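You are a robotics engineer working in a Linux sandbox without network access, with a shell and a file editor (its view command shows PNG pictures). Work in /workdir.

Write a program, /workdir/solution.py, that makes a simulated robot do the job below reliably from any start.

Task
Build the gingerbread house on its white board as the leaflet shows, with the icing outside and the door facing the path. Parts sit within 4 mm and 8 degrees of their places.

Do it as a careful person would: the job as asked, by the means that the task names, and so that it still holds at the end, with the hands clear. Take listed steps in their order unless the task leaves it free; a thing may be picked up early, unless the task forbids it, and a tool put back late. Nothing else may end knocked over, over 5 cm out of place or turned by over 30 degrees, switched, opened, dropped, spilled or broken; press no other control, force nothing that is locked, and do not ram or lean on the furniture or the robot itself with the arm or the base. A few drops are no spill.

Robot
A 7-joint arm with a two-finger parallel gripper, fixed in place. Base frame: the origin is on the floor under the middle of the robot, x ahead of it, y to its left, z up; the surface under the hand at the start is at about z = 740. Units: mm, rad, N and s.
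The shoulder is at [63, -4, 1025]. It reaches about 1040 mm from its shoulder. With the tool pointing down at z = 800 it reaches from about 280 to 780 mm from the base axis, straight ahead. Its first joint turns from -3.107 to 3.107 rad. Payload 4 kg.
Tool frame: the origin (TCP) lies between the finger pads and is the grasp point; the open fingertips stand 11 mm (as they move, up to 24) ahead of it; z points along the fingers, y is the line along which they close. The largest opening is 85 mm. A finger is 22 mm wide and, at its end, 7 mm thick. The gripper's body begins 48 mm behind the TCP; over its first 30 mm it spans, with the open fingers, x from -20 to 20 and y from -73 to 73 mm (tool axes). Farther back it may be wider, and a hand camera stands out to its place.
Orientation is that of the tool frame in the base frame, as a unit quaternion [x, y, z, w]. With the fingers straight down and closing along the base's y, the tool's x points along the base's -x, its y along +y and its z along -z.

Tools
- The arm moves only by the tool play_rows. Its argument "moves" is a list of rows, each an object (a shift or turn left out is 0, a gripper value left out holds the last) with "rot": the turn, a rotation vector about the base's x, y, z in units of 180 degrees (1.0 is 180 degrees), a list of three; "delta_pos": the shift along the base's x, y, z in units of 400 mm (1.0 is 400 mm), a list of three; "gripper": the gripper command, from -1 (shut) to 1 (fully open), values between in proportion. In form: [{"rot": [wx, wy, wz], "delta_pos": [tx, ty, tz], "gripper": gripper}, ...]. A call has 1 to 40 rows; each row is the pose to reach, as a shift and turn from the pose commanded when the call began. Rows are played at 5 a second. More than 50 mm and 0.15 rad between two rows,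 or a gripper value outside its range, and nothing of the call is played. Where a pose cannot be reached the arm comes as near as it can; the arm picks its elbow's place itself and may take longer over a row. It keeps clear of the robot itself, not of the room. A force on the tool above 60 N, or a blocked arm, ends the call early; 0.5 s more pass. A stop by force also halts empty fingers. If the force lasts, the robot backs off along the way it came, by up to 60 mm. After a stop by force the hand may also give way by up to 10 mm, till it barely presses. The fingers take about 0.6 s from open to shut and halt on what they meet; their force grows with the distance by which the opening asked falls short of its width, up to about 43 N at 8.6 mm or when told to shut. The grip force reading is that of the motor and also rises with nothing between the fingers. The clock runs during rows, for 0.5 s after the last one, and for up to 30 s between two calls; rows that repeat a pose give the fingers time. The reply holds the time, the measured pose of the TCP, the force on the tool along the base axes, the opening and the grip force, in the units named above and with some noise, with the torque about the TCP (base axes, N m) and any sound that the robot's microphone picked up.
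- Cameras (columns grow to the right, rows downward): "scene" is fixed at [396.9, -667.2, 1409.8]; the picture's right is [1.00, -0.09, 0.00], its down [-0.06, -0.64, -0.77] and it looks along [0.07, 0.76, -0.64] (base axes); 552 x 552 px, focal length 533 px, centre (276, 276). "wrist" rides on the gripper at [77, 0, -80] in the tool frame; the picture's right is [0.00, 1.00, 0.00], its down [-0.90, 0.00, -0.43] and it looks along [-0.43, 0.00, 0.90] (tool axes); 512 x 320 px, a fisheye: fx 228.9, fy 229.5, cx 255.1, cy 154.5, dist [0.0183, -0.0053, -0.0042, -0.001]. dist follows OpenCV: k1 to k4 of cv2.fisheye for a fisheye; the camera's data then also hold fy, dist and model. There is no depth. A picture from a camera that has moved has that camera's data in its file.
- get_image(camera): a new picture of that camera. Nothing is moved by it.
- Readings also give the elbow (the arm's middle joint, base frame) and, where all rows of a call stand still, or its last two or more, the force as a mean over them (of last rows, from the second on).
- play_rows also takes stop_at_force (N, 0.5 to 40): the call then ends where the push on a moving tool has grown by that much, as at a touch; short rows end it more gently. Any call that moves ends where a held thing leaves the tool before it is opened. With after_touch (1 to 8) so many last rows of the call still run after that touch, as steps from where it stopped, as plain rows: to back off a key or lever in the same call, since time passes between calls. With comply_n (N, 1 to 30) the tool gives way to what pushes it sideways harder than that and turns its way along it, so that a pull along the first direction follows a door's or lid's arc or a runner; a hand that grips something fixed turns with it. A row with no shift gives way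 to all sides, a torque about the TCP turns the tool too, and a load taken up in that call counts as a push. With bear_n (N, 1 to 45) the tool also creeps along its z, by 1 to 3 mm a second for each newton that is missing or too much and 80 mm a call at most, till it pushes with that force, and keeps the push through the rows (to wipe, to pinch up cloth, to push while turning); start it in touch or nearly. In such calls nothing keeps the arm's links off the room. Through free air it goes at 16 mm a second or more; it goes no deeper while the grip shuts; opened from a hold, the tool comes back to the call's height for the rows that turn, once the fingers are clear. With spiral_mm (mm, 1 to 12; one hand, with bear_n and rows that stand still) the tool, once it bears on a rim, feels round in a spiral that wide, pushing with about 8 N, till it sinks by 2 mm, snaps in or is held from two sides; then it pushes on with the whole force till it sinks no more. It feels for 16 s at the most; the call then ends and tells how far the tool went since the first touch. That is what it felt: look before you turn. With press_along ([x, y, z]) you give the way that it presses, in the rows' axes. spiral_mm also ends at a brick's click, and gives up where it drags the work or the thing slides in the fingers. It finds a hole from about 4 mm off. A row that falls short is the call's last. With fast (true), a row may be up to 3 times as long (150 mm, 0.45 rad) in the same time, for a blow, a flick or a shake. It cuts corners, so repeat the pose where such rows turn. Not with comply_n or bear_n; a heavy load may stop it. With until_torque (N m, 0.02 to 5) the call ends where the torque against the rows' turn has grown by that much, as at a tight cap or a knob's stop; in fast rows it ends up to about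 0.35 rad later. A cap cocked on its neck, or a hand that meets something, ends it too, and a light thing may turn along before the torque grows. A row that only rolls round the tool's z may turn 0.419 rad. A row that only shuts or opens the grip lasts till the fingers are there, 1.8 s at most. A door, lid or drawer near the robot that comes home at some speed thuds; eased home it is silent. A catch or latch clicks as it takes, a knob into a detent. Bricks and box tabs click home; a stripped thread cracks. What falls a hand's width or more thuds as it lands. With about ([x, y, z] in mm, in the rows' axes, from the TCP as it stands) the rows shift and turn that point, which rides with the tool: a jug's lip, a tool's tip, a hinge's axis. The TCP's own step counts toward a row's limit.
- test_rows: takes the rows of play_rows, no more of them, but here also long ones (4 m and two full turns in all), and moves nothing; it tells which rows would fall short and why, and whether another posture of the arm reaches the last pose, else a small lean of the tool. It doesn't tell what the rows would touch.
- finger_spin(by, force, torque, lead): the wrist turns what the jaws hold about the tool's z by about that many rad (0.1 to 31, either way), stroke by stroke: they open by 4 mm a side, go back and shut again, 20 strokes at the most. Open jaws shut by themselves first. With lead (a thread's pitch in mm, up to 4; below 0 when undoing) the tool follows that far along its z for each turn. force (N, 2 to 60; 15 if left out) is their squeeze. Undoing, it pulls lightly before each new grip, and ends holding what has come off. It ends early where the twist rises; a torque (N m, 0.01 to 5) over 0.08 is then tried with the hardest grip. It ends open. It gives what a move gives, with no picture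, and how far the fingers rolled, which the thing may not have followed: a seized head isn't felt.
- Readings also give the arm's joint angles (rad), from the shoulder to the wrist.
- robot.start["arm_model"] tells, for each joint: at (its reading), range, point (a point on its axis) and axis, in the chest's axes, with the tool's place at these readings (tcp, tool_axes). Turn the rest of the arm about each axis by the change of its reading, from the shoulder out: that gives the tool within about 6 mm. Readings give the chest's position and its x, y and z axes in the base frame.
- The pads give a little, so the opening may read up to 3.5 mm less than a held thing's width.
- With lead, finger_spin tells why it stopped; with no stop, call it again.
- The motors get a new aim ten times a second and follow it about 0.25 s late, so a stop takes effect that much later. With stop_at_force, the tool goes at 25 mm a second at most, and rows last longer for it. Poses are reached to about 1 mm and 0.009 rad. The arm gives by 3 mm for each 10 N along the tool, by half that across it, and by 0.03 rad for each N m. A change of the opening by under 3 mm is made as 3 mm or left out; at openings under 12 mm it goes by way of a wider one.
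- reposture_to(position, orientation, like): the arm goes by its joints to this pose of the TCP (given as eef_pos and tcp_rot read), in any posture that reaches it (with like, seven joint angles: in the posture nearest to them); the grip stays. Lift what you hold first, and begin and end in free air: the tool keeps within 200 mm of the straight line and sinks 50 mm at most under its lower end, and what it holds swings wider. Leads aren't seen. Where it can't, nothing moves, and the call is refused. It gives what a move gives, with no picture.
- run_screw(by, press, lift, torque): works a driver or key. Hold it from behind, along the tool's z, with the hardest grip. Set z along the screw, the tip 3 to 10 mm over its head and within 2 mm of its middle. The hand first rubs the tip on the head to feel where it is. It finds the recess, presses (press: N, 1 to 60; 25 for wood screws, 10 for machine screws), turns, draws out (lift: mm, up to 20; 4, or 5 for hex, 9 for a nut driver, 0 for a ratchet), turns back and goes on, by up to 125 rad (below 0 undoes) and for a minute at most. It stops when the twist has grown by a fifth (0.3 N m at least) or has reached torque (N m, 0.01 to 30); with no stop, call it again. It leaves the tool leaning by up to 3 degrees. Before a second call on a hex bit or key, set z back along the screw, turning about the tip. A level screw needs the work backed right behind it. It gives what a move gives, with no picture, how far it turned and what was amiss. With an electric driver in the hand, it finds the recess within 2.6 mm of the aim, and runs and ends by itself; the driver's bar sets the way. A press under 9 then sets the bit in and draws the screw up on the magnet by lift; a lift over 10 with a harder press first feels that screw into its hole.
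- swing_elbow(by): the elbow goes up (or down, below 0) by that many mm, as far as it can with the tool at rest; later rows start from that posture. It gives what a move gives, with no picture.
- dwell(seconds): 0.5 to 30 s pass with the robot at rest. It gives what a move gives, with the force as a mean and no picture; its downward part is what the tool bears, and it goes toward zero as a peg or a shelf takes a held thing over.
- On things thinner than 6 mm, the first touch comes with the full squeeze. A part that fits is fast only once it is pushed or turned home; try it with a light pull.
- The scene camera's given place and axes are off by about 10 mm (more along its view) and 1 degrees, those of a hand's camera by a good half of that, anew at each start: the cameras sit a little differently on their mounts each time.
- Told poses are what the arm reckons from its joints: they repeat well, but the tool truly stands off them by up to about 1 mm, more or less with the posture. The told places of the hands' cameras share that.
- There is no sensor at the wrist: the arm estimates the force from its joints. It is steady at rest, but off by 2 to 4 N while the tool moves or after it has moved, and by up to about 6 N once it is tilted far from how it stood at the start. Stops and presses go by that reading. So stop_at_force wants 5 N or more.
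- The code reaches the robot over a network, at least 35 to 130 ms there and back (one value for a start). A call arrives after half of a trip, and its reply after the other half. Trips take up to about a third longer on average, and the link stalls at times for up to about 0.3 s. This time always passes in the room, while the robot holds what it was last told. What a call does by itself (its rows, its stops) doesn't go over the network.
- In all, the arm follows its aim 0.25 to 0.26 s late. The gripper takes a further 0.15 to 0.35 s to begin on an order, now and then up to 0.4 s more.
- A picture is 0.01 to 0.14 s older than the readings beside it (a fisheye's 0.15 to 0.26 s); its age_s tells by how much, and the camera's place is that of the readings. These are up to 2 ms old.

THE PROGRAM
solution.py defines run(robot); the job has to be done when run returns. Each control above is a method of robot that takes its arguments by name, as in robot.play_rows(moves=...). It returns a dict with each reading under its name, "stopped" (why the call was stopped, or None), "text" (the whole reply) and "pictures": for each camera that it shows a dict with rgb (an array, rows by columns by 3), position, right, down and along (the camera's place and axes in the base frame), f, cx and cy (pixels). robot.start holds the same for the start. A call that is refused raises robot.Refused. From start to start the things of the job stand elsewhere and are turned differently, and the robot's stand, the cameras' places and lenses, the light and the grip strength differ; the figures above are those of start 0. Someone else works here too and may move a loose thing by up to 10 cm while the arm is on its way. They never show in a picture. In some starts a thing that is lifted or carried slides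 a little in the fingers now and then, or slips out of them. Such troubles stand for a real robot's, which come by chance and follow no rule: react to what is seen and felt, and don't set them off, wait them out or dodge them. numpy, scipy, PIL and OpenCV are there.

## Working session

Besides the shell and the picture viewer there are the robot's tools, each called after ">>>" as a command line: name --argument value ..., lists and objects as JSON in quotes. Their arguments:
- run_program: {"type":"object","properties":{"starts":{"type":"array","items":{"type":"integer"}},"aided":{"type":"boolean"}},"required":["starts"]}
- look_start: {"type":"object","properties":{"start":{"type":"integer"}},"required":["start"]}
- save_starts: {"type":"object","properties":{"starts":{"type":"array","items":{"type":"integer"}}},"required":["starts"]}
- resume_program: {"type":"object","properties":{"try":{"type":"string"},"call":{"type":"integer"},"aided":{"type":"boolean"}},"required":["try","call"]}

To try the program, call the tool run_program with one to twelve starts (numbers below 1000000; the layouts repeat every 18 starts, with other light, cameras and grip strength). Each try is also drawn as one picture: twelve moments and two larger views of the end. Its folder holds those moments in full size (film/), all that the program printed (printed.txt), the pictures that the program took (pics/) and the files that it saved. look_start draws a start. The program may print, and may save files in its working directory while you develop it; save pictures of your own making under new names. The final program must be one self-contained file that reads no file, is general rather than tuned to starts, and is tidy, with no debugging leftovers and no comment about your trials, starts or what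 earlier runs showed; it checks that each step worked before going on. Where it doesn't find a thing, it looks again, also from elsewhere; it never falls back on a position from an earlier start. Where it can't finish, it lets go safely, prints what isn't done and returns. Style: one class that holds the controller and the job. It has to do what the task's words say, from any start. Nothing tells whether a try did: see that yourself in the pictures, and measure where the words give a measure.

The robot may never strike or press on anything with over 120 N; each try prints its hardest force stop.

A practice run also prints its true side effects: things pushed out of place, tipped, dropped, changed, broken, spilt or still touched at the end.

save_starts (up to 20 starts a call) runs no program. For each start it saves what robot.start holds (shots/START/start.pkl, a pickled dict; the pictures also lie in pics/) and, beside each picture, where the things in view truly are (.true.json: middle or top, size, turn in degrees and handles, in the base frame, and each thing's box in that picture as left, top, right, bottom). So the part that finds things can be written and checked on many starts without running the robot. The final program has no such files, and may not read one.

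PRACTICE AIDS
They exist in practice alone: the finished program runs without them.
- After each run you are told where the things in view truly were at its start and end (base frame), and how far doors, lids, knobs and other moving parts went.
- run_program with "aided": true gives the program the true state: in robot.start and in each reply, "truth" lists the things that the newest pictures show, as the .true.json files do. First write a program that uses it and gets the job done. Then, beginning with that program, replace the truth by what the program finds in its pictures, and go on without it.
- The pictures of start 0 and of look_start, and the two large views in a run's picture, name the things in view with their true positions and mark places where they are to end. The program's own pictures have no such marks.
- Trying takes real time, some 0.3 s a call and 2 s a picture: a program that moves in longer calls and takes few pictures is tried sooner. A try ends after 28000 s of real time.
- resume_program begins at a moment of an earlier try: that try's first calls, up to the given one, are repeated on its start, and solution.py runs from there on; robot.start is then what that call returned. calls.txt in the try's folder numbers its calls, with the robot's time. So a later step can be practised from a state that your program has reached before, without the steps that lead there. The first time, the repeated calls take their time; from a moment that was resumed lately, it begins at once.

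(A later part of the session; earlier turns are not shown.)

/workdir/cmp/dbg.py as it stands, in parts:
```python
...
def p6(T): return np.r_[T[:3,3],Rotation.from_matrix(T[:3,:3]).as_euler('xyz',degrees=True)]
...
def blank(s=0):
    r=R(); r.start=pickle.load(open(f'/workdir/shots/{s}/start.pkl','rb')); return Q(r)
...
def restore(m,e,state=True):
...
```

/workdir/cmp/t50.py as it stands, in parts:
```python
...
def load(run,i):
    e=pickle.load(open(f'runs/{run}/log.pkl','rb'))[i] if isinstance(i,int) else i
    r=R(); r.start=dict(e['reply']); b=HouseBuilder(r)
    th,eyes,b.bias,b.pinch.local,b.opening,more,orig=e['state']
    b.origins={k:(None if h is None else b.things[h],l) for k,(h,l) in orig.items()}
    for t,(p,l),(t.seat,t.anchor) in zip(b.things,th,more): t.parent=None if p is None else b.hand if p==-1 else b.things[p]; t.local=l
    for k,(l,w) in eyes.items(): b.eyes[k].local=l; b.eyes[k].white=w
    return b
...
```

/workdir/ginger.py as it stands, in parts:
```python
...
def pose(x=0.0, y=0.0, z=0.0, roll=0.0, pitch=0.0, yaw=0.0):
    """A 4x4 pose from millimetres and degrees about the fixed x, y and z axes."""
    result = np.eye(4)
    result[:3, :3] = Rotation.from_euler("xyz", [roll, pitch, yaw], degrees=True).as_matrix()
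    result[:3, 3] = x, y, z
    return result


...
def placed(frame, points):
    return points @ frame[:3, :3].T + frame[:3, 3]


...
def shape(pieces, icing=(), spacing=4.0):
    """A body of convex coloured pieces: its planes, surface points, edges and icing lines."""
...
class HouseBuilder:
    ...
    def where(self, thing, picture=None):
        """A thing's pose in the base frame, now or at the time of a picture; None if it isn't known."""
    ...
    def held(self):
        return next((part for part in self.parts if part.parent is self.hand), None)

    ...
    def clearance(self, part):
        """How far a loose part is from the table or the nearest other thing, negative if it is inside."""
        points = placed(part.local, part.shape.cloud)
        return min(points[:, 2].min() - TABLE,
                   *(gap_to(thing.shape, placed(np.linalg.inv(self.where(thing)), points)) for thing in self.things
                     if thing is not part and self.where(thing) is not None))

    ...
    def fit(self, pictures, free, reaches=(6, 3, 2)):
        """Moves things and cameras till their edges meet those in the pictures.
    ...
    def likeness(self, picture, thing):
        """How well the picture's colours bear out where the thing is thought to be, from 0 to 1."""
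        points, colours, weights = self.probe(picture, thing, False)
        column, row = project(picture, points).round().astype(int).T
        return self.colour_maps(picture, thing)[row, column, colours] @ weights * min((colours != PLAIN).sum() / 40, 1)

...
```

```bash
cd /workdir && grep -vE "guess|side|track|choose (tree|wall|stick)" runs/050_start107/dev.txt | cut -c1-150 | head -42
```

```text
   carry window gable 35.00 [ 62.71  -0.    30.97 180.    40.     0.  ] [740.28 376.03 754.17   0.1    0.02 -89.66]
#0 c77 t=301 pinch_up wrist real=7 q=[-0.2  0.9 -0.6  1.5 -0.5  0.3 -0.9]
   pinched 6.80 [-0.3 -0.5  2.4]
   lifted 6.80 [ 0.8 -0.3  1.1]
#2 c83 t=314 pinch_up wrist real=20 q=[-0.1  1.  -0.6  1.4 -0.5  0.3 -0.9]
   in hand [ 0.45 -0.13  0.1   0.62  0.2  -0.27]
#4 c86 t=317 approach wrist real=24 q=[ 0.1  1.3 -0.3  0.6 -0.5  1.2 -1.6]
   choose door gable [0.62] False [ 0.08 -0.33  0.09 -0.94  0.08 -0.29]
   choose window gable [0.82] False [ 0.65  0.08 -0.05  0.12 -0.38 -0.01]
#6 c90 t=321 put wrist real=29 q=[ 0.1  1.3 -0.3  0.7 -0.5  1.1 -1.5]
   choose door gable [0.72] False [ 0.19 -0.22 -0.03 -0.7   0.07 -0.16]
   choose window gable [0.8] False [ 1.01  0.43  0.23  0.31 -0.33 -0.01]
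   entry window gable [-0.46  0.15 13.03  0.44 -0.56  0.21]
   sunk window gable [-0.72 -0.03 -0.11 -0.18  0.27  0.2 ] [ 0.  -0.5  2.4]
#8 c96 t=330 release wrist real=41 q=[ 0.1  1.2 -0.2  0.6 -0.5  1.3 -1.6]
   choose door gable [0.56 0.14 0.56 0.08 0.32 0.16 0.34] False [-0.12 -0.58 -1.03 -1.06 -0.59 -0.4 ]
   choose window gable [0.75] False [-0.02 -0.02 -0.07  0.13 -0.13  0.12]
   choose door gable [0.69] False [ 0.06 -0.41 -0.2  -1.23 -0.02 -0.17]
   present window gable 0.76 0.78 [-0.16  0.12  0.04  0.15 -0.05 -0.01]
   carry window gable 61.59 [  6.    -0.   100.39 180.    30.    -0.  ] [671.67  89.28 759.2    0.02  -0.01  73.  ]
#10 c100 t=336 approach wrist real=46 q=[ 0.3  1.2 -0.1  0.3 -0.4  1.4 -1.9]
   choose door gable [0.68] False [ 0.23 -0.25 -0.2  -1.12  0.03 -0.31]
#11 c102 t=338 approach wrist real=48 q=[ 0.3  1.3 -0.1  0.3 -0.4  1.5 -1.9]
   choose door gable [0.73] False [ 0.11 -0.45 -0.41 -1.18  0.09 -0.33]
   choose window gable [0.66] False [-0.08  0.05  0.01  0.06 -0.08  0.03]
#12 c105 t=342 reach wrist real=51 q=[ 0.3  1.3 -0.1  0.4 -0.4  1.3 -1.8]
   choose door gable [0.63] False [ 0.   -0.39 -0.32 -1.11 -0.02 -0.1 ]
   gripped window gable 6.80 40.20 [-0.1   0.28  0.56 -0.19  0.13 -0.37]
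#13 c107 t=344 grip wrist real=55 q=[ 0.3  1.3 -0.1  0.4 -0.4  1.3 -1.8]
#14 c109 t=346 take wrist real=58 q=[ 0.3  1.2 -0.1  0.3 -0.4  1.4 -1.8]
   choose window gable [0.81] False [ 0.15 -0.25  0.23 -0.09  0.14  0.12]
#16 c113 t=357 approach wrist real=70 q=[0.4 1.1 0.1 0.4 0.4 1.9 1. ]
   choose window gable [0.72] True [-4.08  0.19 -2.73 -0.06  2.97 -0.45]
#18 c116 t=360 approach wrist real=74 q=[ 0.3  1.1 -0.   0.6  0.4  1.7  0.9]
   choose window gable [0.67] False [-1.18 -1.27 -0.12 -0.31  0.53  0.84]
#20 c120 t=363 put wrist real=78 q=[ 0.3  1.1 -0.   0.6  0.4  1.7  0.9]
   choose window gable [0.7] False [-1.35 -1.46  0.11 -0.36  0.56  1.08]
   entry window gable [ 0.46 -0.18 11.39  0.23 -0.08  0.16]
   relax [-0.9 -2.   4. ] [ 0.57 -0.3   2.12 -0.17 -0.37 -0.06]
   sunk window gable [ 1.07  0.11  1.13  0.2  -0.36 -0.48] [-0.1 -0.8  0.3]
#22 c127 t=373 release wrist real=87 q=[ 0.3  1.1 -0.   0.5  0.4  1.8  0.9]
   choose window gable [0.79] False [ 0.14  0.02  0.01 -0.04 -0.05 -0.15]
```

```bash
cd /workdir && echo '{"kinds":["window gable","door gable","wall"],"side":45,"until":"door gable"}' > sabotage.json; cat > summ.py <<'E'
import sys,glob,re
for f in sorted(glob.glob(f'runs/{int(sys.argv[1]):03d}_start*/dev.txt'),key=lambda f:int(re.findall(r'start(\d+)',f)[0])):
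    if len(sys.argv)>2 and re.findall(r'start(\d+)',f)[0] not in sys.argv[2].split(','): continue
    print('==',f); out=[]
    for l in open(f):
        w=l.split(); n=re.findall(r'-?\d+\.?\d*(?:e[-+]\d+)?',l)
        if not w: continue
        if w[0]=='SABOTAGE': out.append('\n  DROP '+l.split('SABOTAGE')[1].rsplit(' ',2)[0].strip()+':')
        elif w[0]=='tumbled': out.append('T(none)' if 'None' in l else 'T('+','.join(str(round(float(x))) for x in n[:6])+')')
        elif w[0]=='carry' and out: out.append('c%d'%float(n[0]))
        elif w[0] in('pinched','lay_flat','shift','drag','straighten','dropped','unwind'): out.append(w[0])
        elif w[0]=='no': out.append('noroute')
        elif w[0]=='short' and 'None' not in l: out.append('STOP')
        elif w[0] in('Stopped:','The','Traceback'): out.append('\n  '+l.strip())
    print(*out)
E
```

```text
(no output)
```

>>> run_program --starts '[0,1,3,5,8,11,14,16]'

```text
start 0: the program ran to its end; ended at 641 s after 327 calls; force stops 0; side effects: none; picture: runs/051_start0/film.png
truly, at the start (base frame, mm): slotted house board middle [532.0, 155.0, 750.0], turned 55.0 degrees; gingerbread window gable middle [602.0, 445.0, 807.0], turned -86.0 degrees; gingerbread door gable middle [542.0, 442.0, 807.0], turned -86.0 degrees; gingerbread wall middle [482.0, 438.0, 783.0], turned -86.0 degrees; gingerbread roof middle [564.0, -139.0, 768.0], turned -77.0 degrees; gingerbread fir tree middle [360.0, 472.0, 784.0], turned -86.0 degrees; peppermint stick middle [634.0, -62.0, 781.0], turned -77.0 degrees; gingerbread wall middle [422.0, 434.0, 783.0], turned -86.0 degrees; gingerbread roof middle [426.0, -261.0, 768.0], turned -138.0 degrees; gingerbread fir tree middle [365.0, 388.0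, 784.0], turned -86.0 degrees; peppermint stick middle [661.0, -179.0, 781.0], turned -77.0 degrees; gingerbread chimney middle [749.0, -99.0, 767.0], turned -90.0 degrees; wall rack middle [482.0, 438.0, 748.0], turned -86.0 degrees
truly, at the end (base frame, mm): slotted house board middle [532.0, 155.0, 750.0], turned 55.0 degrees; gingerbread window gable middle [473.0, 195.0, 811.0], turned -125.0 degrees; gingerbread door gable middle [561.0, 134.0, 811.0], turned 55.0 degrees; gingerbread wall middle [547.0, 207.0, 787.0], turned 145.0 degrees; gingerbread roof middle [564.0, -139.0, 768.0], turned -77.0 degrees; gingerbread fir tree middle [360.0, 472.0, 784.0], turned -86.0 degrees; peppermint stick middle [634.0, -62.0, 781.0], turned -77.0 degrees; gingerbread wall middle [488.0, 123.0, 787.0], turned -35.0 degrees; gingerbread roof middle [426.0, -261.0, 768.0], turned -138.0 degrees; gingerbread fir tree middle [365.0, 388.0, 784.0], turned -86.0 degrees; peppermint stick middle [661.0, -179.0, 781.0], turned -77.0 degrees; gingerbread chimney middle [749.0, -99.0, 767.0], turned -90.0 degrees; leaflet middle [843.0, 197.0, 873.0], turned -80.0 degrees; roof rack middle [525.0, -148.0, 748.0], turned -77.0 degrees; wall rack middle [482.0, 438.0, 748.0], turned -86.0 degrees
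Stopped: enough. Not done: tree, tree, roof, roof, chimney, stick, stick.

start 1: the program ran to its end; ended at 549 s after 194 calls; force stops 0; side effects: none; picture: runs/051_start1/film.png
truly, at the start (base frame, mm): slotted house board middle [508.0, 170.0, 750.0], turned 103.0 degrees; gingerbread window gable middle [663.0, 454.0, 807.0], turned -84.0 degrees; gingerbread door gable middle [603.0, 448.0, 807.0], turned -84.0 degrees; gingerbread wall middle [544.0, 441.0, 783.0], turned -84.0 degrees; gingerbread roof middle [584.0, -200.0, 768.0], turned 86.0 degrees; gingerbread fir tree middle [420.0, 471.0, 784.0], turned -84.0 degrees; peppermint stick middle [669.0, -60.0, 781.0], turned -87.0 degrees; gingerbread wall middle [484.0, 435.0, 783.0], turned -84.0 degrees; gingerbread roof middle [439.0, -169.0, 768.0], turned -165.0 degrees; gingerbread fir tree middle [429.0, 387.0, 784.0], turned -84.0 degrees; peppermint stick middle [675.0, -180.0, 781.0], turned -87.0 degrees; gingerbread chimney middle [815.0, -86.0, 767.0], turned -42.0 degrees; roof rack middle [547.0, -127.0, 748.0], turned -87.0 degrees
truly, at the end (base frame, mm): slotted house board middle [508.0, 170.0, 750.0], turned 103.0 degrees; gingerbread window gable middle [439.0, 154.0, 811.0], turned -77.0 degrees; gingerbread door gable middle [603.0, 448.0, 807.0], turned -84.0 degrees; gingerbread wall middle [561.0, 420.0, 792.0], turned -84.0 degrees; gingerbread roof middle [584.0, -200.0, 768.0], turned 86.0 degrees; gingerbread fir tree middle [420.0, 471.0, 784.0], turned -84.0 degrees; peppermint stick middle [669.0, -60.0, 781.0], turned -87.0 degrees; gingerbread wall middle [479.0, 216.0, 787.0], turned -167.0 degrees; gingerbread roof middle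 [439.0, -169.0, 768.0], turned -165.0 degrees; gingerbread fir tree middle [429.0, 387.0, 784.0], turned -84.0 degrees; peppermint stick middle [675.0, -180.0, 781.0], turned -87.0 degrees; gingerbread chimney middle [815.0, -86.0, 767.0], turned -42.0 degrees; leaflet middle [891.0, 215.0, 873.0], turned -86.0 degrees; wall rack middle [544.0, 441.0, 748.0], turned -84.0 degrees
Stopped: the wall has fallen and is nowhere to be seen. Not done: door gable, wall, tree, tree, roof, roof, chimney, stick, stick.

start 3: the program ran to its end; ended at 295 s after 67 calls; force stops 0; side effects: none; picture: runs/051_start3/film.png
truly, at the start (base frame, mm): slotted house board middle [647.0, 104.0, 750.0], turned 93.0 degrees; gingerbread window gable middle [719.0, 418.0, 807.0], turned -83.0 degrees; gingerbread door gable middle [659.0, 411.0, 807.0], turned -83.0 degrees; gingerbread wall middle [600.0, 403.0, 783.0], turned -83.0 degrees; gingerbread roof middle [627.0, -164.0, 768.0], turned -95.0 degrees; gingerbread fir tree middle [475.0, 430.0, 784.0], turned -83.0 degrees; peppermint stick middle [717.0, -111.0, 781.0], turned -95.0 degrees; gingerbread wall middle [540.0, 395.0, 783.0], turned -83.0 degrees; gingerbread roof middle [476.0, -152.0, 768.0], turned 150.0 degrees; gingerbread fir tree middle [486.0, 346.0, 784.0], turned -83.0 degrees; peppermint stick middle [707.0, -231.0, 781.0], turned -95.0 degrees; gingerbread chimney middle [784.0, -106.0, 767.0], turned -81.0 degrees; roof rack middle [587.0, -161.0, 748.0], turned -95.0 degrees
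truly, at the end (base frame, mm): slotted house board middle [647.0, 104.0, 750.0], turned 93.0 degrees; gingerbread window gable middle [691.0, 410.0, 816.0], turned -83.0 degrees; gingerbread door gable middle [659.0, 411.0, 807.0], turned -83.0 degrees; gingerbread wall middle [600.0, 403.0, 783.0], turned -83.0 degrees; gingerbread roof middle [627.0, -164.0, 768.0], turned -95.0 degrees; gingerbread fir tree middle [475.0, 430.0, 784.0], turned -83.0 degrees; peppermint stick middle [717.0, -111.0, 781.0], turned -95.0 degrees; gingerbread wall middle [540.0, 395.0, 783.0], turned -83.0 degrees; gingerbread roof middle [476.0, -152.0, 768.0], turned 150.0 degrees; gingerbread fir tree middle [486.0, 346.0, 784.0], turned -83.0 degrees; peppermint stick middle [707.0, -231.0, 781.0], turned -95.0 degrees; gingerbread chimney middle [784.0, -106.0, 767.0], turned -81.0 degrees; wall rack middle [600.0, 403.0, 748.0], turned -83.0 degrees
Stopped: the window gable has fallen and is nowhere to be seen. Not done: window gable, door gable, wall, wall, tree, tree, roof, roof, chimney, stick, stick.

start 5: the program ran to its end; ended at 328 s after 84 calls; force stops 0; side effects: none; picture: runs/051_start5/film.png
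truly, at the start (base frame, mm): slotted house board middle [640.0, 149.0, 750.0], turned 33.0 degrees; gingerbread window gable middle [729.0, 480.0, 807.0], turned -76.0 degrees; gingerbread door gable middle [671.0, 466.0, 807.0], turned -76.0 degrees; gingerbread wall middle [612.0, 451.0, 783.0], turned -76.0 degrees; gingerbread roof middle [645.0, -132.0, 768.0], turned -88.0 degrees; gingerbread fir tree middle [486.0, 463.0, 784.0], turned -76.0 degrees; peppermint stick middle [728.0, -69.0, 781.0], turned -88.0 degrees; gingerbread wall middle [554.0, 437.0, 783.0], turned -76.0 degrees; gingerbread roof middle [494.0, -180.0, 768.0], turned -63.0 degrees; gingerbread fir tree middle [506.0, 381.0, 784.0], turned -76.0 degrees; peppermint stick middle [732.0, -189.0, 781.0], turned -88.0 degrees; gingerbread chimney middle [805.0, -61.0, 767.0], turned 159.0 degrees; roof rack middle [605.0, -133.0, 748.0], turned -88.0 degrees
truly, at the end (base frame, mm): slotted house board middle [640.0, 149.0, 750.0], turned 33.0 degrees; gingerbread window gable middle [798.0, 400.0, 743.0], turned -93.0 degrees; gingerbread door gable middle [640.0, 431.0, 807.0], turned -93.0 degrees; gingerbread wall middle [580.0, 434.0, 783.0], turned -94.0 degrees; gingerbread roof middle [645.0, -132.0, 768.0], turned -88.0 degrees; gingerbread fir tree middle [463.0, 483.0, 784.0], turned -94.0 degrees; peppermint stick middle [728.0, -69.0, 781.0], turned -88.0 degrees; gingerbread wall middle [520.0, 437.0, 783.0], turned -95.0 degrees; gingerbread roof middle [494.0, -180.0, 768.0], turned -63.0 degrees; gingerbread fir tree middle [458.0, 399.0, 784.0], turned -94.0 degrees; peppermint stick middle [732.0, -189.0, 781.0], turned -88.0 degrees; gingerbread chimney middle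 [805.0, -61.0, 767.0], turned 159.0 degrees; wall rack middle [580.0, 434.0, 748.0], turned -94.0 degrees; leaflet middle [941.0, 219.0, 873.0], turned -96.0 degrees
Stopped: the window gable has fallen and is nowhere to be seen. Not done: window gable, door gable, wall, wall, tree, tree, roof, roof, chimney, stick, stick.

start 8: the program ran to its end; ended at 740 s after 328 calls; force stops 0; side effects: none; picture: runs/051_start8/film.png
truly, at the start (base frame, mm): slotted house board middle [617.0, 65.0, 750.0], turned 82.0 degrees; gingerbread window gable middle [727.0, 317.0, 807.0], turned -101.0 degrees; gingerbread door gable middle [668.0, 328.0, 807.0], turned -101.0 degrees; gingerbread wall middle [609.0, 340.0, 783.0], turned -101.0 degrees; gingerbread roof middle [679.0, -262.0, 768.0], turned -82.0 degrees; gingerbread fir tree middle [499.0, 404.0, 784.0], turned -101.0 degrees; peppermint stick middle [755.0, -191.0, 781.0], turned -82.0 degrees; gingerbread wall middle [550.0, 351.0, 783.0], turned -101.0 degrees; gingerbread roof middle [535.0, -261.0, 768.0], turned -28.0 degrees; gingerbread fir tree middle [484.0, 321.0, 784.0], turned -101.0 degrees; peppermint stick middle [771.0, -310.0, 781.0], turned -82.0 degrees; gingerbread chimney middle [775.0, -76.0, 767.0], turned 118.0 degrees; roof rack middle [639.0, -268.0, 748.0], turned -82.0 degrees
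truly, at the end (base frame, mm): slotted house board middle [617.0, 65.0, 750.0], turned 82.0 degrees; gingerbread window gable middle [546.0, 75.0, 811.0], turned -98.0 degrees; gingerbread door gable middle [652.0, 59.0, 811.0], turned 82.0 degrees; gingerbread wall middle [591.0, 16.0, 787.0], turned -8.0 degrees; gingerbread roof middle [679.0, -262.0, 768.0], turned -82.0 degrees; gingerbread fir tree middle [500.0, 404.0, 784.0], turned -101.0 degrees; peppermint stick middle [755.0, -191.0, 781.0], turned -82.0 degrees; gingerbread wall middle [606.0, 118.0, 787.0], turned 172.0 degrees; gingerbread roof middle [535.0, -261.0, 768.0], turned -28.0 degrees; gingerbread fir tree middle [484.0, 321.0, 784.0], turned -101.0 degrees; peppermint stick middle [771.0, -310.0, 781.0], turned -82.0 degrees; gingerbread chimney middle [775.0, -76.0, 767.0], turned 118.0 degrees; leaflet middle [957.0, 73.0, 873.0], turned -86.0 degrees; wall rack middle [609.0, 340.0, 748.0], turned -101.0 degrees; roof rack middle [639.0, -268.0, 748.0], turned -82.0 degrees
Stopped: enough. Not done: tree, tree, roof, roof, chimney, stick, stick.

start 11: the program ran to its end; ended at 279 s after 64 calls; force stops 0; side effects: none; picture: runs/051_start11/film.png
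truly, at the start (base frame, mm): slotted house board middle [509.0, 105.0, 750.0], turned 105.0 degrees; gingerbread window gable middle [633.0, 403.0, 807.0], turned -95.0 degrees; gingerbread door gable middle [573.0, 408.0, 807.0], turned -95.0 degrees; gingerbread wall middle [513.0, 413.0, 783.0], turned -95.0 degrees; gingerbread roof middle [523.0, -257.0, 768.0], turned -81.0 degrees; gingerbread fir tree middle [398.0, 466.0, 784.0], turned -95.0 degrees; peppermint stick middle [612.0, -122.0, 781.0], turned -83.0 degrees; gingerbread wall middle [454.0, 419.0, 783.0], turned -95.0 degrees; gingerbread roof middle [391.0, -254.0, 768.0], turned -55.0 degrees; gingerbread fir tree middle [390.0, 382.0, 784.0], turned -95.0 degrees; peppermint stick middle [628.0, -241.0, 781.0], turned -83.0 degrees; gingerbread chimney middle [702.0, -145.0, 767.0], turned 5.0 degrees; roof rack middle [496.0, -197.0, 748.0], turned -83.0 degrees; leaflet middle [829.0, 201.0, 873.0], turned -95.0 degrees; wall rack middle [513.0, 413.0, 748.0], turned -95.0 degrees
truly, at the end (base frame, mm): slotted house board middle [509.0, 105.0, 750.0], turned 105.0 degrees; gingerbread window gable middle [583.0, 420.0, 814.0], turned -95.0 degrees; gingerbread door gable middle [566.0, 409.0, 807.0], turned -95.0 degrees; gingerbread wall middle [513.0, 413.0, 783.0], turned -95.0 degrees; gingerbread roof middle [523.0, -257.0, 768.0], turned -81.0 degrees; gingerbread fir tree middle [398.0, 466.0, 784.0], turned -95.0 degrees; peppermint stick middle [612.0, -122.0, 781.0], turned -83.0 degrees; gingerbread wall middle [454.0, 419.0, 783.0], turned -95.0 degrees; gingerbread roof middle [391.0, -254.0, 768.0], turned -55.0 degrees; gingerbread fir tree middle [390.0, 382.0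, 784.0], turned -95.0 degrees; peppermint stick middle [628.0, -241.0, 781.0], turned -83.0 degrees; gingerbread chimney middle [702.0, -145.0, 767.0], turned 5.0 degrees; leaflet middle [829.0, 201.0, 873.0], turned -95.0 degrees; wall rack middle [513.0, 413.0, 748.0], turned -95.0 degrees
Stopped: the window gable has fallen and is nowhere to be seen. Not done: window gable, door gable, wall, wall, tree, tree, roof, roof, chimney, stick, stick.

start 14: the program ran to its end; ended at 819 s after 501 calls; force stops 0; side effects: none; picture: runs/051_start14/film.png
truly, at the start (base frame, mm): slotted house board middle [532.0, -1.0, 750.0], turned 87.0 degrees; gingerbread window gable middle [658.0, 320.0, 807.0], turned -78.0 degrees; gingerbread door gable middle [599.0, 307.0, 807.0], turned -78.0 degrees; gingerbread wall middle [540.0, 294.0, 783.0], turned -78.0 degrees; gingerbread roof middle [581.0, -307.0, 768.0], turned -78.0 degrees; gingerbread fir tree middle [414.0, 309.0, 784.0], turned -78.0 degrees; peppermint stick middle [651.0, -231.0, 781.0], turned -78.0 degrees; gingerbread wall middle [482.0, 281.0, 783.0], turned -78.0 degrees; gingerbread roof middle [443.0, -339.0, 768.0], turned -166.0 degrees; gingerbread fir tree middle [432.0, 227.0, 784.0], turned -78.0 degrees; peppermint stick middle [677.0, -348.0, 781.0], turned -78.0 degrees; gingerbread chimney middle [693.0, -148.0, 767.0], turned -53.0 degrees; leaflet middle [867.0, -15.0, 873.0], turned -98.0 degrees; roof rack middle [542.0, -316.0, 748.0], turned -78.0 degrees; wall rack middle [540.0, 294.0, 748.0], turned -78.0 degrees
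truly, at the end (base frame, mm): slotted house board middle [532.0, -1.0, 750.0], turned 87.0 degrees; gingerbread window gable middle [461.0, 3.0, 811.0], turned -93.0 degrees; gingerbread door gable middle [568.0, -3.0, 811.0], turned 87.0 degrees; gingerbread wall middle [511.0, -52.0, 787.0], turned -3.0 degrees; gingerbread roof middle [581.0, -307.0, 768.0], turned -78.0 degrees; peppermint stick middle [651.0, -231.0, 781.0], turned -78.0 degrees; gingerbread wall middle [517.0, 51.0, 787.0], turned 177.0 degrees; gingerbread roof middle [443.0, -339.0, 768.0], turned -166.0 degrees; gingerbread fir tree middle [432.0, 227.0, 784.0], turned -78.0 degrees; peppermint stick middle [677.0, -348.0, 781.0], turned -78.0 degrees; gingerbread chimney middle [693.0, -148.0, 767.0], turned -53.0 degrees; leaflet middle [867.0, -15.0, 873.0], turned -98.0 degrees; wall rack middle [541.0, 294.0, 748.0], turned -78.0 degrees; roof rack middle [542.0, -316.0, 748.0], turned -78.0 degrees
Stopped: enough. Not done: tree, tree, roof, roof, chimney, stick, stick.

start 16: the program ran to its end; ended at 389 s after 132 calls; force stops 0; side effects: none; picture: runs/051_start16/film.png
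truly, at the start (base frame, mm): slotted house board middle [636.0, -6.0, 750.0], turned -165.0 degrees; gingerbread window gable middle [732.0, 344.0, 807.0], turned -80.0 degrees; gingerbread door gable middle [672.0, 334.0, 807.0], turned -80.0 degrees; gingerbread wall middle [613.0, 324.0, 783.0], turned -80.0 degrees; gingerbread roof middle [648.0, -261.0, 768.0], turned -79.0 degrees; gingerbread fir tree middle [488.0, 345.0, 784.0], turned -80.0 degrees; peppermint stick middle [721.0, -186.0, 781.0], turned -79.0 degrees; gingerbread wall middle [554.0, 314.0, 783.0], turned -80.0 degrees; gingerbread roof middle [526.0, -369.0, 768.0], turned -31.0 degrees; gingerbread fir tree middle [502.0, 262.0, 784.0], turned -80.0 degrees; peppermint stick middle [743.0, -304.0, 781.0], turned -79.0 degrees; gingerbread chimney middle [822.0, -210.0, 767.0], turned 117.0 degrees; wall rack middle [613.0, 324.0, 748.0], turned -80.0 degrees
truly, at the end (base frame, mm): slotted house board middle [636.0, -6.0, 750.0], turned -165.0 degrees; gingerbread door gable middle [639.0, 308.0, 807.0], turned -89.0 degrees; gingerbread wall middle [579.0, 307.0, 783.0], turned -89.0 degrees; gingerbread fir tree middle [458.0, 346.0, 784.0], turned -89.0 degrees; gingerbread wall middle [554.0, 299.0, 792.0], turned -89.0 degrees; gingerbread roof middle [526.0, -369.0, 768.0], turned -31.0 degrees; gingerbread fir tree middle [460.0, 263.0, 784.0], turned -89.0 degrees; wall rack middle [579.0, 307.0, 748.0], turned -89.0 degrees
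Stopped: the wall has fallen and is nowhere to be seen. Not done: door gable, wall, wall, tree, tree, roof, roof, chimney, stick, stick.
```

```bash
cd /workdir && python summ.py 51; cat > endv.py <<'E'
import sys,glob,cv2,numpy as np
run=int(sys.argv[1]); ims=[]
for s in sys.argv[2].split(','):
    for cam in('wrist','scene'):
        f=sorted(glob.glob(f'runs/{run:03d}_start{s}/pics/*{cam}.png'))
        import pickle
        L=pickle.load(open(f'runs/{run:03d}_start{s}/log.pkl','rb'))
        idx=[i for i,e in enumerate(L) if e['tag']=='rummage' and e['camera']=='wrist']
        if cam=='wrist':
            for i in idx[-8:-6] or idx[-2:]: ims.append(L[i]['data']['rgb'][:,60:452,::-1].copy()); cv2.putText(ims[-1],f'{s} #{i}',(5,20),0,.6,(0,255,255),2)
        else: ims.append(cv2.resize(L[-1]['data']['rgb'][150:500,:,::-1],(505,320)))
rows=[np.hstack(ims[i:i+3]) for i in range(0,len(ims),3)]
cv2.imwrite('v/a.png',np.vstack(rows))
E
python endv.py 51 1,3,5,11,16
```

```text
== runs/051_start0/dev.txt

  DROP window gable: dropped T(625,440,762,-99,-1,-86) c79 c72 c2 
  DROP wall: dropped T(405,453,766,0,0,-86) c2 c28 
  DROP wall: dropped c28 c4 
  DROP door gable: dropped T(533,441,760,90,0,-87) c81 c0 
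  Stopped: enough.
== runs/051_start1/dev.txt

  DROP window gable: dropped T(670,421,766,0,0,-84) c24 c1 
  DROP wall: dropped T(497,433,765,0,-1,-84) c1 STOP c28 
  DROP wall: dropped T(none) T(none) T(none) T(none) 
  Stopped: the wall has fallen and is nowhere to be seen.
== runs/051_start3/dev.txt

  DROP window gable: dropped T(none) T(none) T(none) T(none) 
  Stopped: the window gable has fallen and is nowhere to be seen.
== runs/051_start5/dev.txt
shift c45 
  DROP window gable: dropped T(none) T(none) T(none) T(none) 
  Stopped: the window gable has fallen and is nowhere to be seen.
== runs/051_start8/dev.txt

  DROP window gable: dropped c18 c1 
  DROP wall: dropped T(none) T(none) T(none) T(561,314,765,0,0,-100) c1 c28 
  DROP wall: dropped c3 c10 
  DROP door gable: dropped T(652,312,759,-90,0,-101) c78 c85 c10 
  Stopped: enough.
== runs/051_start11/dev.txt

  DROP window gable: dropped T(none) T(none) T(none) T(none) 
  Stopped: the window gable has fallen and is nowhere to be seen.
== runs/051_start14/dev.txt

  DROP window gable: dropped c4 STOP c5 STOP c5 dropped T(660,333,764,-100,-1,-78) c80 c92 c4 c2 
  DROP wall: dropped c2 c28 
  DROP wall: dropped c17 c4 
  DROP door gable: dropped T(588,337,759,90,0,-78) c71 c91 STOP dropped T(499,490,742,90,0,-1) c77 c91 STOP STOP STOP STOP STOP STOP STOP c0 
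  Stopped: enough.
== runs/051_start16/dev.txt
shift c17 
  DROP window gable: dropped c54 c3 
  DROP wall: dropped T(none) T(none) T(none) T(none) 
  Stopped: the wall has fallen and is nowhere to be seen.
```

View /workdir/v/a.png

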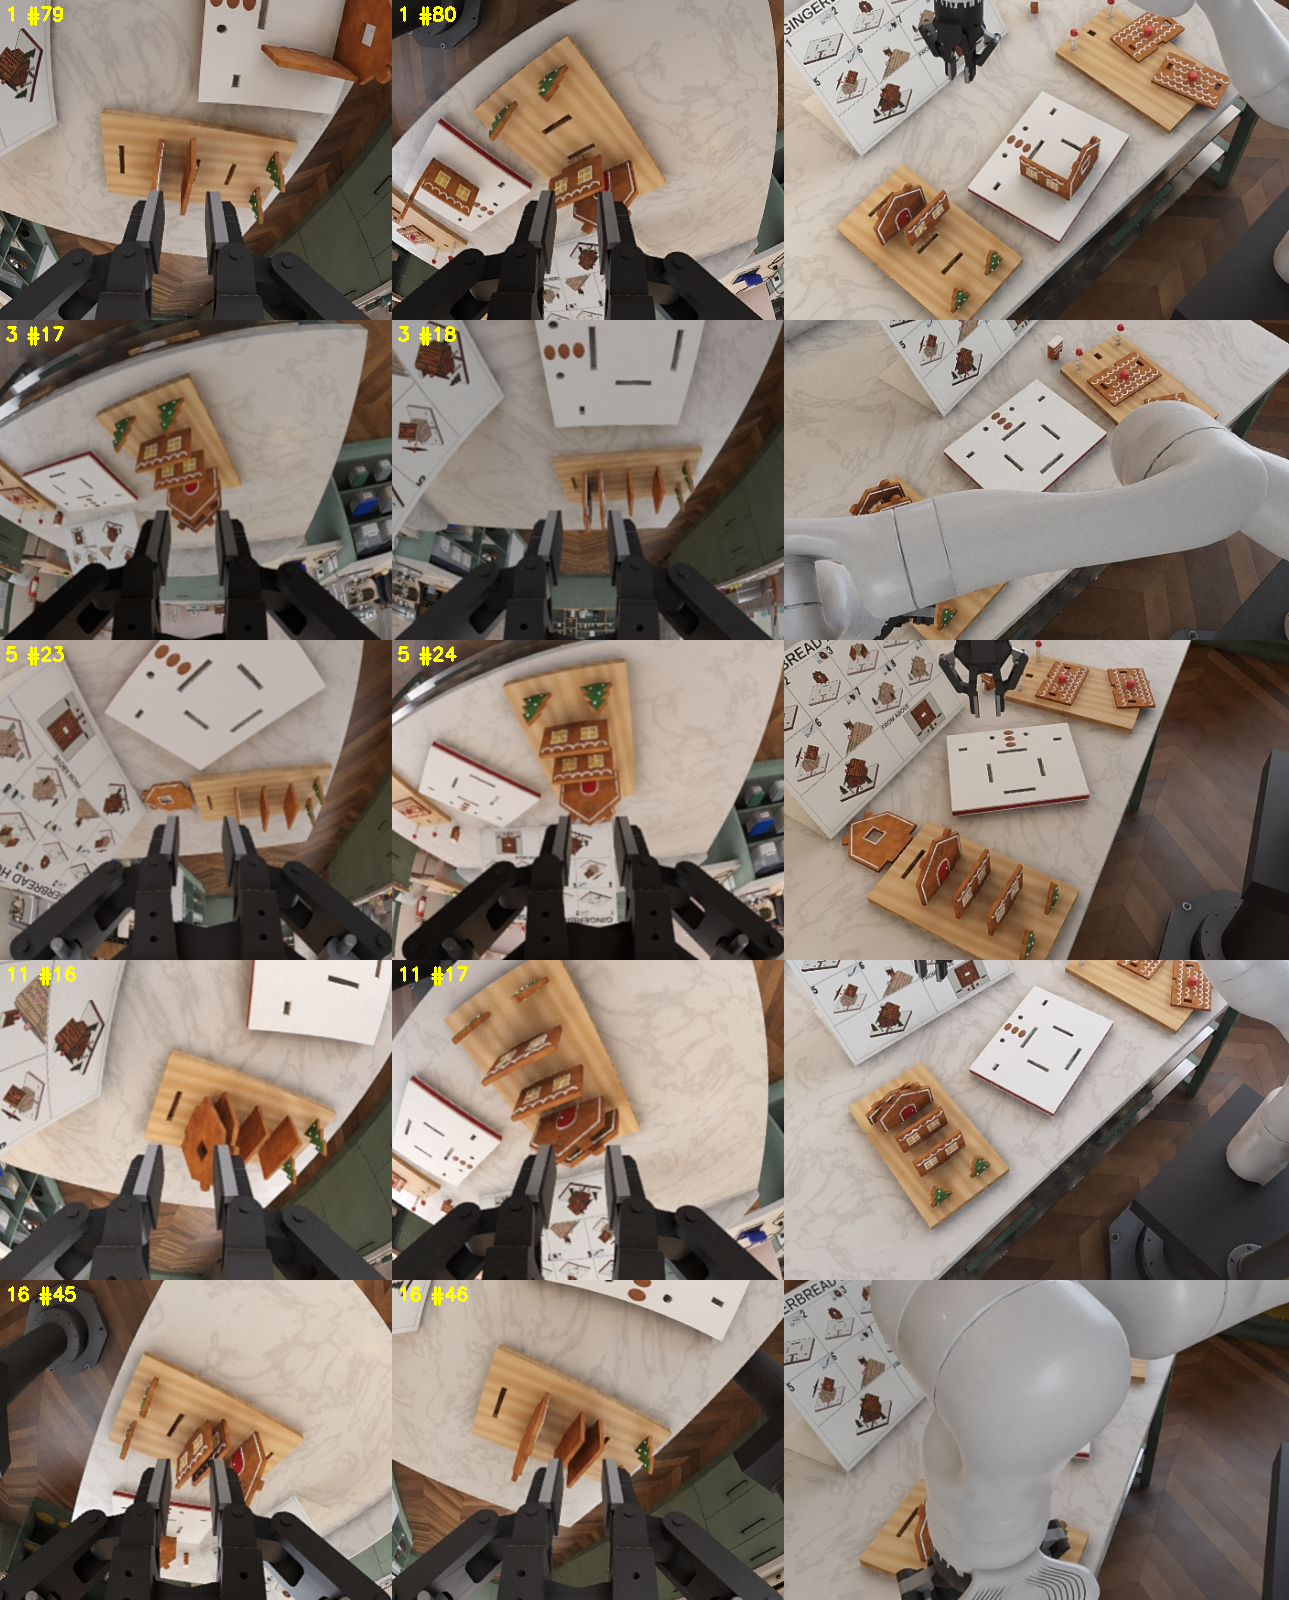

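```bash
cd /workdir && cat > t67.py <<'E'
from dbg import *
import time,itertools
def cases(specs):
    """yields builder, part, list of (pictures, side, spot) per rummage attempt"""
    for run,start,k in specs:
        L=load(run,start); b=blank(0); b.say=lambda *a:None
        # groups of consecutive rummage pictures, k-th episode
        eps=[]; prev=None
        for i,e in enumerate(L):
            if e['tag']=='rummage' or (e['tag']=='side_view' and prev=='rummage'):
                if prev not in('rummage','side_rummage'): eps.append([])
                eps[-1].append(i); prev='rummage' if e['tag']=='rummage' else 'side_rummage'
            else: prev=None
        ep=eps[k]; groups=[[]]
        for i in ep:
            groups[-1].append(i)
            if L[i]['camera']=='scene': groups.append([])
        groups=[g for g in groups if g]
        j=max(i for i in range(ep[0]) if any(p==-1 for p,l in L[i]['state'][0]))
        restore(b,L[j]); part=b.held(); last=b.where(part)
        yield f'{run}_{start}_{k}',b,part,last,L,groups
def setup(b,L,g,part):
    restore(b,L[g[-1]]); pics=[]; st=L[g[-1]]['state']
    for i in g: pics.append(restore(b,L[i],False))
    part.parent=part.local=None; part.tumbled=True
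    side=pics.pop(); eye=b.eyes['scene']; eye.local=np.eye(4); b.fit([side],[(eye,[10,10,15,1,1,1])],(24,14,8,4,2,2))
    return pics,[side]
TRUE={'51_1_2':((561,420,792),-84),'51_3_0':((691,410,816),-83),'51_5_0':((798,400,743),-93),'51_11_0':((583,420,814),-95),'51_16_0':((554,299,792),-89),'49_107_0':((707,375,804),-93),'51_8_0':((561,314,792),-100)}
SPECS=[(51,1,2),(51,3,0),(51,5,0),(51,11,0),(51,16,0),(49,107,0),(51,8,0)]
if __name__=='__main__':
  for name,b,part,last,L,groups in cases(SPECS):
    c,yaw=TRUE[name]; print(name,part.name,'last',p6(last),groups)
    for g in (groups[0],groups[-1]):
        pics,side=setup(b,L,g,part); res=[]
        for roll in (0,10,-10,20,-20,36,-90):
            T=pose(yaw=yaw)@pose(roll=roll); part.local=pose(*(c-placed(T,part.shape.centre)))@T
            share=b.fit(pics+side,[(part,np.full(6,5.))],(5,3,2))[0]; lk=[b.likeness(p,part) for p in pics+side]
            res.append((share+np.mean(lk[:-1]),share,np.array(lk),b.clearance(part),p6(part.local)))
        r=max(res,key=lambda r:r[0]); print('   %.2f %.2f'%r[:2],r[2],'%.1f'%r[3],r[4])
E
python t67.py
```

```text
51_1_2 wall last [559.52 428.12 850.12   0.31  -0.22 -83.61] [[79, 80, 81], [82, 83, 84], [85, 86, 87], [88, 89, 90]]
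   1.50 0.79 [0.82 0.6  0.61] 0.5 [560.86 419.07 764.82  -0.04   0.05 -83.6 ]
   1.57 0.89 [0.63 0.74 0.67] -0.6 [561.01 418.77 765.15  -0.09   0.13 -83.56]
51_3_0 window gable last [692.14 408.87 856.95  -0.05  -0.1  -83.13] [[17, 18, 19], [20, 21, 22], [23, 24, 25], [26, 27, 28]]
   1.59 0.92 [0.7  0.64 0.77] -1.4 [692.4  408.82 765.    -0.4    0.32 -83.34]
   1.27 0.86 [0.61 0.2  0.75] 0.0 [691.52 408.36 765.28   0.1    0.1  -83.35]
51_5_0 window gable last [730.43 404.04 859.77   0.94  -0.05 -93.61] [[23, 24, 25], [26, 27, 28], [29, 30, 31], [32, 33, 34]]
   1.22 0.71 [0.88 0.13 0.87] -1.3 [748.75 402.37 743.4  -88.85  -1.22 -93.42]
   1.43 0.87 [0.26 0.86 0.87] 1.7 [747.82 402.81 745.52 -90.13  -0.09 -93.66]
51_11_0 window gable last [602.07 418.15 860.75   0.66  -0.11 -94.65] [[16, 17, 18], [19, 20, 21], [22, 23, 24], [25, 26, 27]]
   1.73 0.93 [0.96 0.63 0.07] -0.8 [598.96 417.92 766.35  18.29  -0.42 -94.58]
   1.66 0.90 [0.57 0.96 0.87] 0.8 [598.9  417.77 765.92  18.29  -0.5  -95.12]
51_16_0 wall last [553.43 297.76 873.47  -0.39  -0.03 -89.41] [[45, 46, 47], [48, 49, 50], [51, 52, 53], [54, 55, 56]]
   1.36 0.82 [0.57 0.51 0.73] -1.0 [552.93 298.43 766.13  -0.4    0.43 -88.95]
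   1.42 0.92 [0.74 0.25 0.  ] 0.7 [552.64 298.49 765.96  -0.32   0.1  -88.89]
49_107_0 window gable last [748.99 378.15 896.9    5.59   1.58 -89.84] [[16, 17, 18], [19, 20, 21], [22, 23, 24], [25, 26, 27]]
   1.44 0.83 [0.91 0.31 0.  ] -0.8 [738.2  373.52 762.54  36.61   1.52 -92.63]
   1.47 0.84 [0.31 0.96 0.7 ] -2.1 [737.94 374.55 761.87  36.31   1.85 -92.87]
51_8_0 wall last [ 561.1   312.55  854.09   -0.01    0.59 -100.89] [[39, 40, 41], [42, 43, 44], [45, 46, 47], [48, 49, 50]]
   1.51 0.84 [0.53 0.82 0.7 ] 0.2 [ 560.98  314.39  765.32   -0.13    0.3  -100.49]
   1.53 0.81 [0.85 0.59 0.69] -0.0 [ 561.11  314.29  765.05   -0.12    0.08 -100.44]
```

```bash
cd /workdir && cat > t68.py <<'E'
# builds a data set of fallen-part searches
from dbg import *
import re
TRUE={'051_start1':[560.9,419,765,0,0,-83.6],'051_start3':[692,408.6,765,0,0,-83.3],'051_start5':[748,402.6,744,-90,0,-93.5],'051_start11':[599,417.9,766,18.3,-.4,-94.8],'051_start16':[552.8,298.4,766,0,0,-89]}
out=[]
for f in sorted(glob.glob('runs/*/log.pkl')):
    name=f.split('/')[1]
    try: L=pickle.load(open(f,'rb'))
    except Exception: continue
    if not L or len(L[0]['state'])<7: continue
    eps=[]; prev=None
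    for i,e in enumerate(L):
        if e['tag']=='rummage' or (e['tag']=='side_view' and prev=='rummage'):
            if prev not in('rummage','side_rummage'): eps.append([])
            eps[-1].append(i); prev='rummage' if e['tag']=='rummage' else 'side_rummage'
        else: prev=None
    for ep in eps:
        lost=[k for k,(p,l) in enumerate(L[ep[0]]['state'][0]) if l is None and k>3]
        if len(lost)!=1 or ep[-1]+1>=len(L): continue
        k=lost[0]; T=L[ep[-1]+1]['state'][0][k]; T=T[1] if T[0] is None else None
        if T is None and name in TRUE: T=pose(*TRUE[name])
        groups=[[]]
        for i in ep:
            groups[-1].append(L[i])
            if L[i]['camera']=='scene': groups.append([])
        groups=[g for g in groups if g]
        b=blank(0); spot=None
        for e in L[:ep[0]][::-1]:
            if e['state'][0][k][0]==-1: restore(b,e); spot=placed(b.where(b.things[k]),b.things[k].shape.centre)[:2]; break
        out.append(dict(name=name,k=k,true=T,groups=groups,spot=spot))
        print(len(out)-1,name,b.things[k].name,len(groups),None if T is None else p6(T).round(),None if spot is None else spot.round())
pickle.dump(out,open('fallen.pkl','wb'))
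E
python t68.py | cut -c1-120; ls -la fallen.pkl
```

```text
Traceback (most recent call last):
  File "/workdir/t68.py", line 10, in <module>
    if not L or len(L[0]['state'])<7: continue
                    ~~~~^^^^^^^^^
TypeError: tuple indices must be integers or slices, not str
ls: cannot access 'fallen.pkl': No such file or directory
```

```bash
cd /workdir && sed -i "s/if not L or len(L\[0\]\['state'\])<7/if not L or not isinstance(L[0],dict) or len(L[0].get('state',()))<7/" t68.py && python t68.py | cut -c1-120 | sed 's/\.//g; s/  */ /g'; ls -la fallen.pkl
```

```text
0 023_start26 chimney 1 [756 -88 748 -87 0 65] [775 -76]
1 024_start1 tree 1 [494 -42 740 -64 -59 63] [584 86]
2 024_start1 tree 1 [ 425 -87 720 52 8 -180] [583 86]
3 024_start1 stick 3 [ 677 -185 747 -2 3 75] [577 222]
4 024_start1 stick 1 [594 153 750 0 -1 60] [578 222]
5 024_start2 tree 1 [423 403 736 51 -34 58] [525 199]
6 024_start2 tree 1 [451 360 771 148 13 -88] [525 198]
7 024_start2 stick 1 [468 144 773 39 1 -29] [518 132]
8 024_start2 stick 2 [473 75 794 149 -14 83] [518 132]
9 024_start3 tree 3 [ 519 -169 780 -175 19 -60] [707 7]
10 024_start3 tree 1 [662 -89 742 -78 40 -76] [707 4]
11 024_start3 stick 1 [762 -82 785 67 -10 -46] [729 71]
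12 024_start3 stick 1 [ 718 -114 747 -2 -0 -0] [729 71]
13 024_start3 stick 1 [732 68 751 -2 -2 15] [726 143]
14 024_start4 tree 1 [457 310 767 165 -3 102] [514 158]
15 024_start4 tree 1 [461 290 727 0 -29 -82] [512 159]
16 024_start4 stick 3 [ 690 -177 746 4 0 -75] [463 32]
17 024_start4 stick 1 [464 121 746 70 -7 119] [478 101]
18 025_start1 wall 1 [501 438 765 -0 0 -83] [501 436]
19 025_start1 wall 4 [562 416 765 -0 0 -83] [560 426]
20 025_start2 wall 1 [438 375 760 89 0 103] [429 375]
21 025_start2 wall 1 [438 375 760 89 0 103] [429 375]
22 025_start3 wall 4 None [557 400]
23 025_start4 wall 1 [564 352 765 -0 -0 -82] [563 363]
24 026_start38 roof 1 [ 376 -165 756 -1 0 -103] [ 375 -164]
25 026_start40 roof 1 [ 604 -171 755 -1 0 -105] [ 608 -154]
26 026_start45 stick 2 [585 -44 746 89 -3 -42] [606 -22]
27 026_start45 stick 4 None [676 -37]
28 026_start48 roof 1 [559 -94 758 -0 -0 -67] [577 -89]
29 032_start51 roof 1 [ 653 -233 757 -0 0 -91] [ 655 -231]
30 032_start59 roof 1 [ 549 -114 756 -0 0 -49] [ 547 -122]
31 034_start0 roof 1 [ 429 44 764 -160 -2 -24] [475 108]
32 034_start0 roof 2 [ 456 75 802 -146 1 -35] [477 109]
33 034_start1 roof 2 [ 524 23 761 -167 3 1] [504 104]
34 034_start1 roof 1 [447 303 762 161 -2 6] [475 228]
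35 034_start2 roof 1 [ 587 258 779 -126 0 -165] [606 186]
36 034_start2 roof 1 [642 64 803 75 -0 16] [642 52]
37 034_start2 roof 1 [787 479 741 -1 -0 -92] [802 477]
38 034_start3 roof 1 [ 628 247 764 -164 4 166] [626 169]
39 034_start3 roof 4 None [632 40]
40 034_start4 roof 1 [559 -20 798 64 -0 -11] [555 -27]
41 034_start4 roof 1 [ 590 182 779 -126 -0 171] [580 110]
42 034_start4 roof 1 [ 589 182 778 -125 0 171] [580 110]
43 034_start4 roof 1 [ 590 182 779 -126 0 171] [580 110]
44 034_start4 roof 1 [589 182 779 125 0 -9] [580 110]
45 034_start4 roof 1 [590 182 779 125 -0 -9] [580 110]
46 034_start4 roof 1 [ 589 182 778 -125 0 171] [580 110]
47 034_start4 roof 1 [589 182 780 127 -0 -9] [580 110]
48 034_start4 roof 1 [589 182 779 125 -0 -9] [580 110]
49 034_start4 roof 1 [ 589 182 778 -125 0 171] [580 110]
50 034_start4 roof 1 [590 182 779 125 -0 -9] [580 110]
51 034_start4 roof 1 [590 182 778 125 -0 -9] [580 110]
52 034_start4 roof 1 [ 590 182 778 -125 0 171] [580 110]
53 034_start5 roof 1 [ 505 87 765 -159 -1 -60] [568 122]
54 034_start5 roof 4 None [571 125]
55 034_start7 roof 1 [ 404 158 779 -125 -0 -100] [476 148]
56 034_start7 roof 4 None [465 150]
57 034_start8 roof 1 [ 576 -67 780 -127 -0 -10] [591 7]
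58 034_start8 roof 4 None [588 -11]
59 035_start0 roof 1 [478 107 800 62 0 -35] [472 101]
60 035_start1 roof 1 [ 520 16 763 -160 2 13] [505 98]
61 035_start1 roof 1 [ 519 -328 739 0 0 -61] [ 528 -326]
62 035_start2 roof 1 [ 672 -45 764 -180 14 6] [644 50]
63 035_start2 roof 1 [436 14 740 -0 -0 -63] [441 -1]
64 035_start3 roof 1 [ 638 -50 766 -176 -0 5] [634 26]
65 035_start3 roof 1 [ 518 -159 780 -160 -2 -1] [ 519 -153]
66 035_start3 roof 1 [ 517 -159 780 -160 -2 -1] [ 519 -153]
67 035_start3 roof 1 [ 517 -159 780 -160 -2 -1] [ 519 -153]
68 035_start3 roof 1 [ 518 -159 780 -160 -2 -1] [ 519 -153]
69 035_start3 roof 1 [ 518 -159 780 -160 -2 -1] [ 519 -153]
70 035_start3 roof 1 [ 518 -157 779 -163 -2 -1] [ 519 -153]
71 035_start3 roof 1 [ 518 -159 780 -160 -2 -1] [ 519 -153]
72 035_start3 roof 1 [ 517 -159 780 -160 -2 -1] [ 519 -153]
73 035_start3 roof 1 [ 518 -159 780 -160 -2 -1] [ 519 -153]
74 035_start3 roof 1 [ 517 -159 780 -160 -2 -1] [ 519 -153]
75 035_start3 roof 1 [ 518 -159 780 -160 -2 -1] [ 519 -153]
76 035_start3 roof 1 [ 518 -159 780 -160 -2 -1] [ 519 -153]
77 035_start5 roof 1 [ 754 243 765 -170 2 110] [684 199]
78 035_start7 door gable 1 [590 341 758 90 0 -93] [610 311]
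79 035_start7 roof 1 [ 693 126 762 -160 -2 78] [610 132]
80 035_start7 roof 1 [ 508 -125 778 157 0 135] [ 519 -112]
81 035_start7 roof 1 [ 448 -319 739 -0 -0 -32] [ 440 -328]
82 036_start10 roof 1 [ 687 88 764 -160 2 79] [605 89]
83 036_start10 roof 1 [ 791 -335 740 -0 0 -61] [ 800 -331]
84 036_start11 roof 1 [ 539 -32 780 -127 0 18] [509 34]
85 036_start11 roof 1 [ 759 -245 740 -1 0 -62] [ 767 -242]
86 036_start3 roof 1 [ 637 -33 780 -126 -0 3] [633 35]
87 036_start3 roof 1 [437 31 740 -0 -0 2] [443 53]
88 036_start4 roof 1 [ 541 -91 779 -126 0 -10] [555 -19]
89 036_start4 roof 1 [ 793 -233 740 -1 -0 -149] [ 800 -240]
90 036_start4 roof 1 [ 601 -236 755 -0 -0 -91] [ 601 -236]
91 036_start8 roof 1 [ 581 -77 779 -130 -0 -5] [591 9]
92 036_start8 roof 1 [ 430 194 740 -0 -0 -149] [439 181]
93 036_start9 roof 1 [ 596 84 798 61 0 -102] [590 82]
94 038_start13 window gable 1 [593 404 763 37 5 -86] [597 402]
95 038_start3 window gable 1 [ 733 417 761 -100 -1 -81] [712 412]
96 041_start89 roof 1 [ 659 232 779 -126 -0 161] None
97 041_start89 roof 1 [ 524 -171 756 -0 -0 88] [ 520 -178]
98 041_start89 roof 1 [ 585 -163 755 -0 0 87] [ 520 -178]
99 045_start12 roof 1 [ 537 147 780 -128 0 -106] [610 123]
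100 045_start12 roof 1 [ 438 211 741 -1 0 -121] [448 208]
101 045_start3 roof 1 [ 636 -41 780 -126 -0 -1] [633 42]
102 045_start3 roof 4 None [633 42]
103 045_start33 roof 1 [ 806 -2 765 -162 -3 95] [727 3]
104 045_start4 roof 1 [553 -23 796 58 -0 -11] [553 -30]
105 045_start5 roof 1 [573 125 800 62 -0 -57] [565 121]
106 045_start5 roof 1 [ 524 -131 756 -0 -0 -43] [ 540 -131]
107 045_start8 roof 1 [ 569 -85 763 -160 -2 -16] [589 -1]
108 045_start8 roof 1 [ 507 -132 740 -0 -0 -1] [ 510 -120]
109 045_start89 roof 2 [ 581 -35 778 -129 -0 -17] [600 39]
110 045_start89 roof 1 [ 475 -312 740 -1 -0 179] [ 475 -329]
111 045_start89 roof 1 [ 616 -280 754 2 -11 76] [ 615 -289]
112 045_start9 roof 1 [ 808 31 763 -172 -3 93] [730 53]
113 046_start3 roof 1 [ 636 -43 781 -129 0 -1] None
114 046_start3 roof 1 [ 521 -319 740 -1 -0 176] [ 521 -336]
115 049_start107 window gable 4 [738 375 762 36 2 -93] [744 377]
116 051_start0 window gable 1 [625 440 762 -99 -1 -86] [608 439]
117 051_start0 wall 1 [405 453 766 -0 0 -86] [405 452]
118 051_start0 door gable 1 [533 441 760 90 0 -87] [547 445]
119 051_start1 window gable 1 [670 421 766 0 0 -84] [671 421]
120 051_start1 wall 1 [497 433 765 0 -1 -84] [498 432]
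121 051_start1 wall 4 [561 419 765 0 0 -84] [559 428]
122 051_start11 window gable 4 [599 418 766 18 -0 -95] [601 418]
123 051_start14 window gable 1 [ 660 333 764 -100 -1 -78] [658 319]
124 051_start14 door gable 1 [588 337 759 90 -0 -78] [605 338]
125 051_start14 door gable 1 [499 490 742 90 0 -1] [500 481]
126 051_start16 wall 4 [553 298 766 0 0 -89] [553 298]
127 051_start3 window gable 4 [692 409 765 0 0 -83] [692 409]
128 051_start5 window gable 4 [748 403 744 -90 0 -93] [730 404]
129 051_start8 wall 4 [ 561 314 765 -0 0 -100] [561 312]
130 051_start8 door gable 1 [ 652 312 759 -90 -0 -101] [637 314]
-rw-r--r-- 1 agent agent 356875910 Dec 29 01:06 fallen.pkl
```

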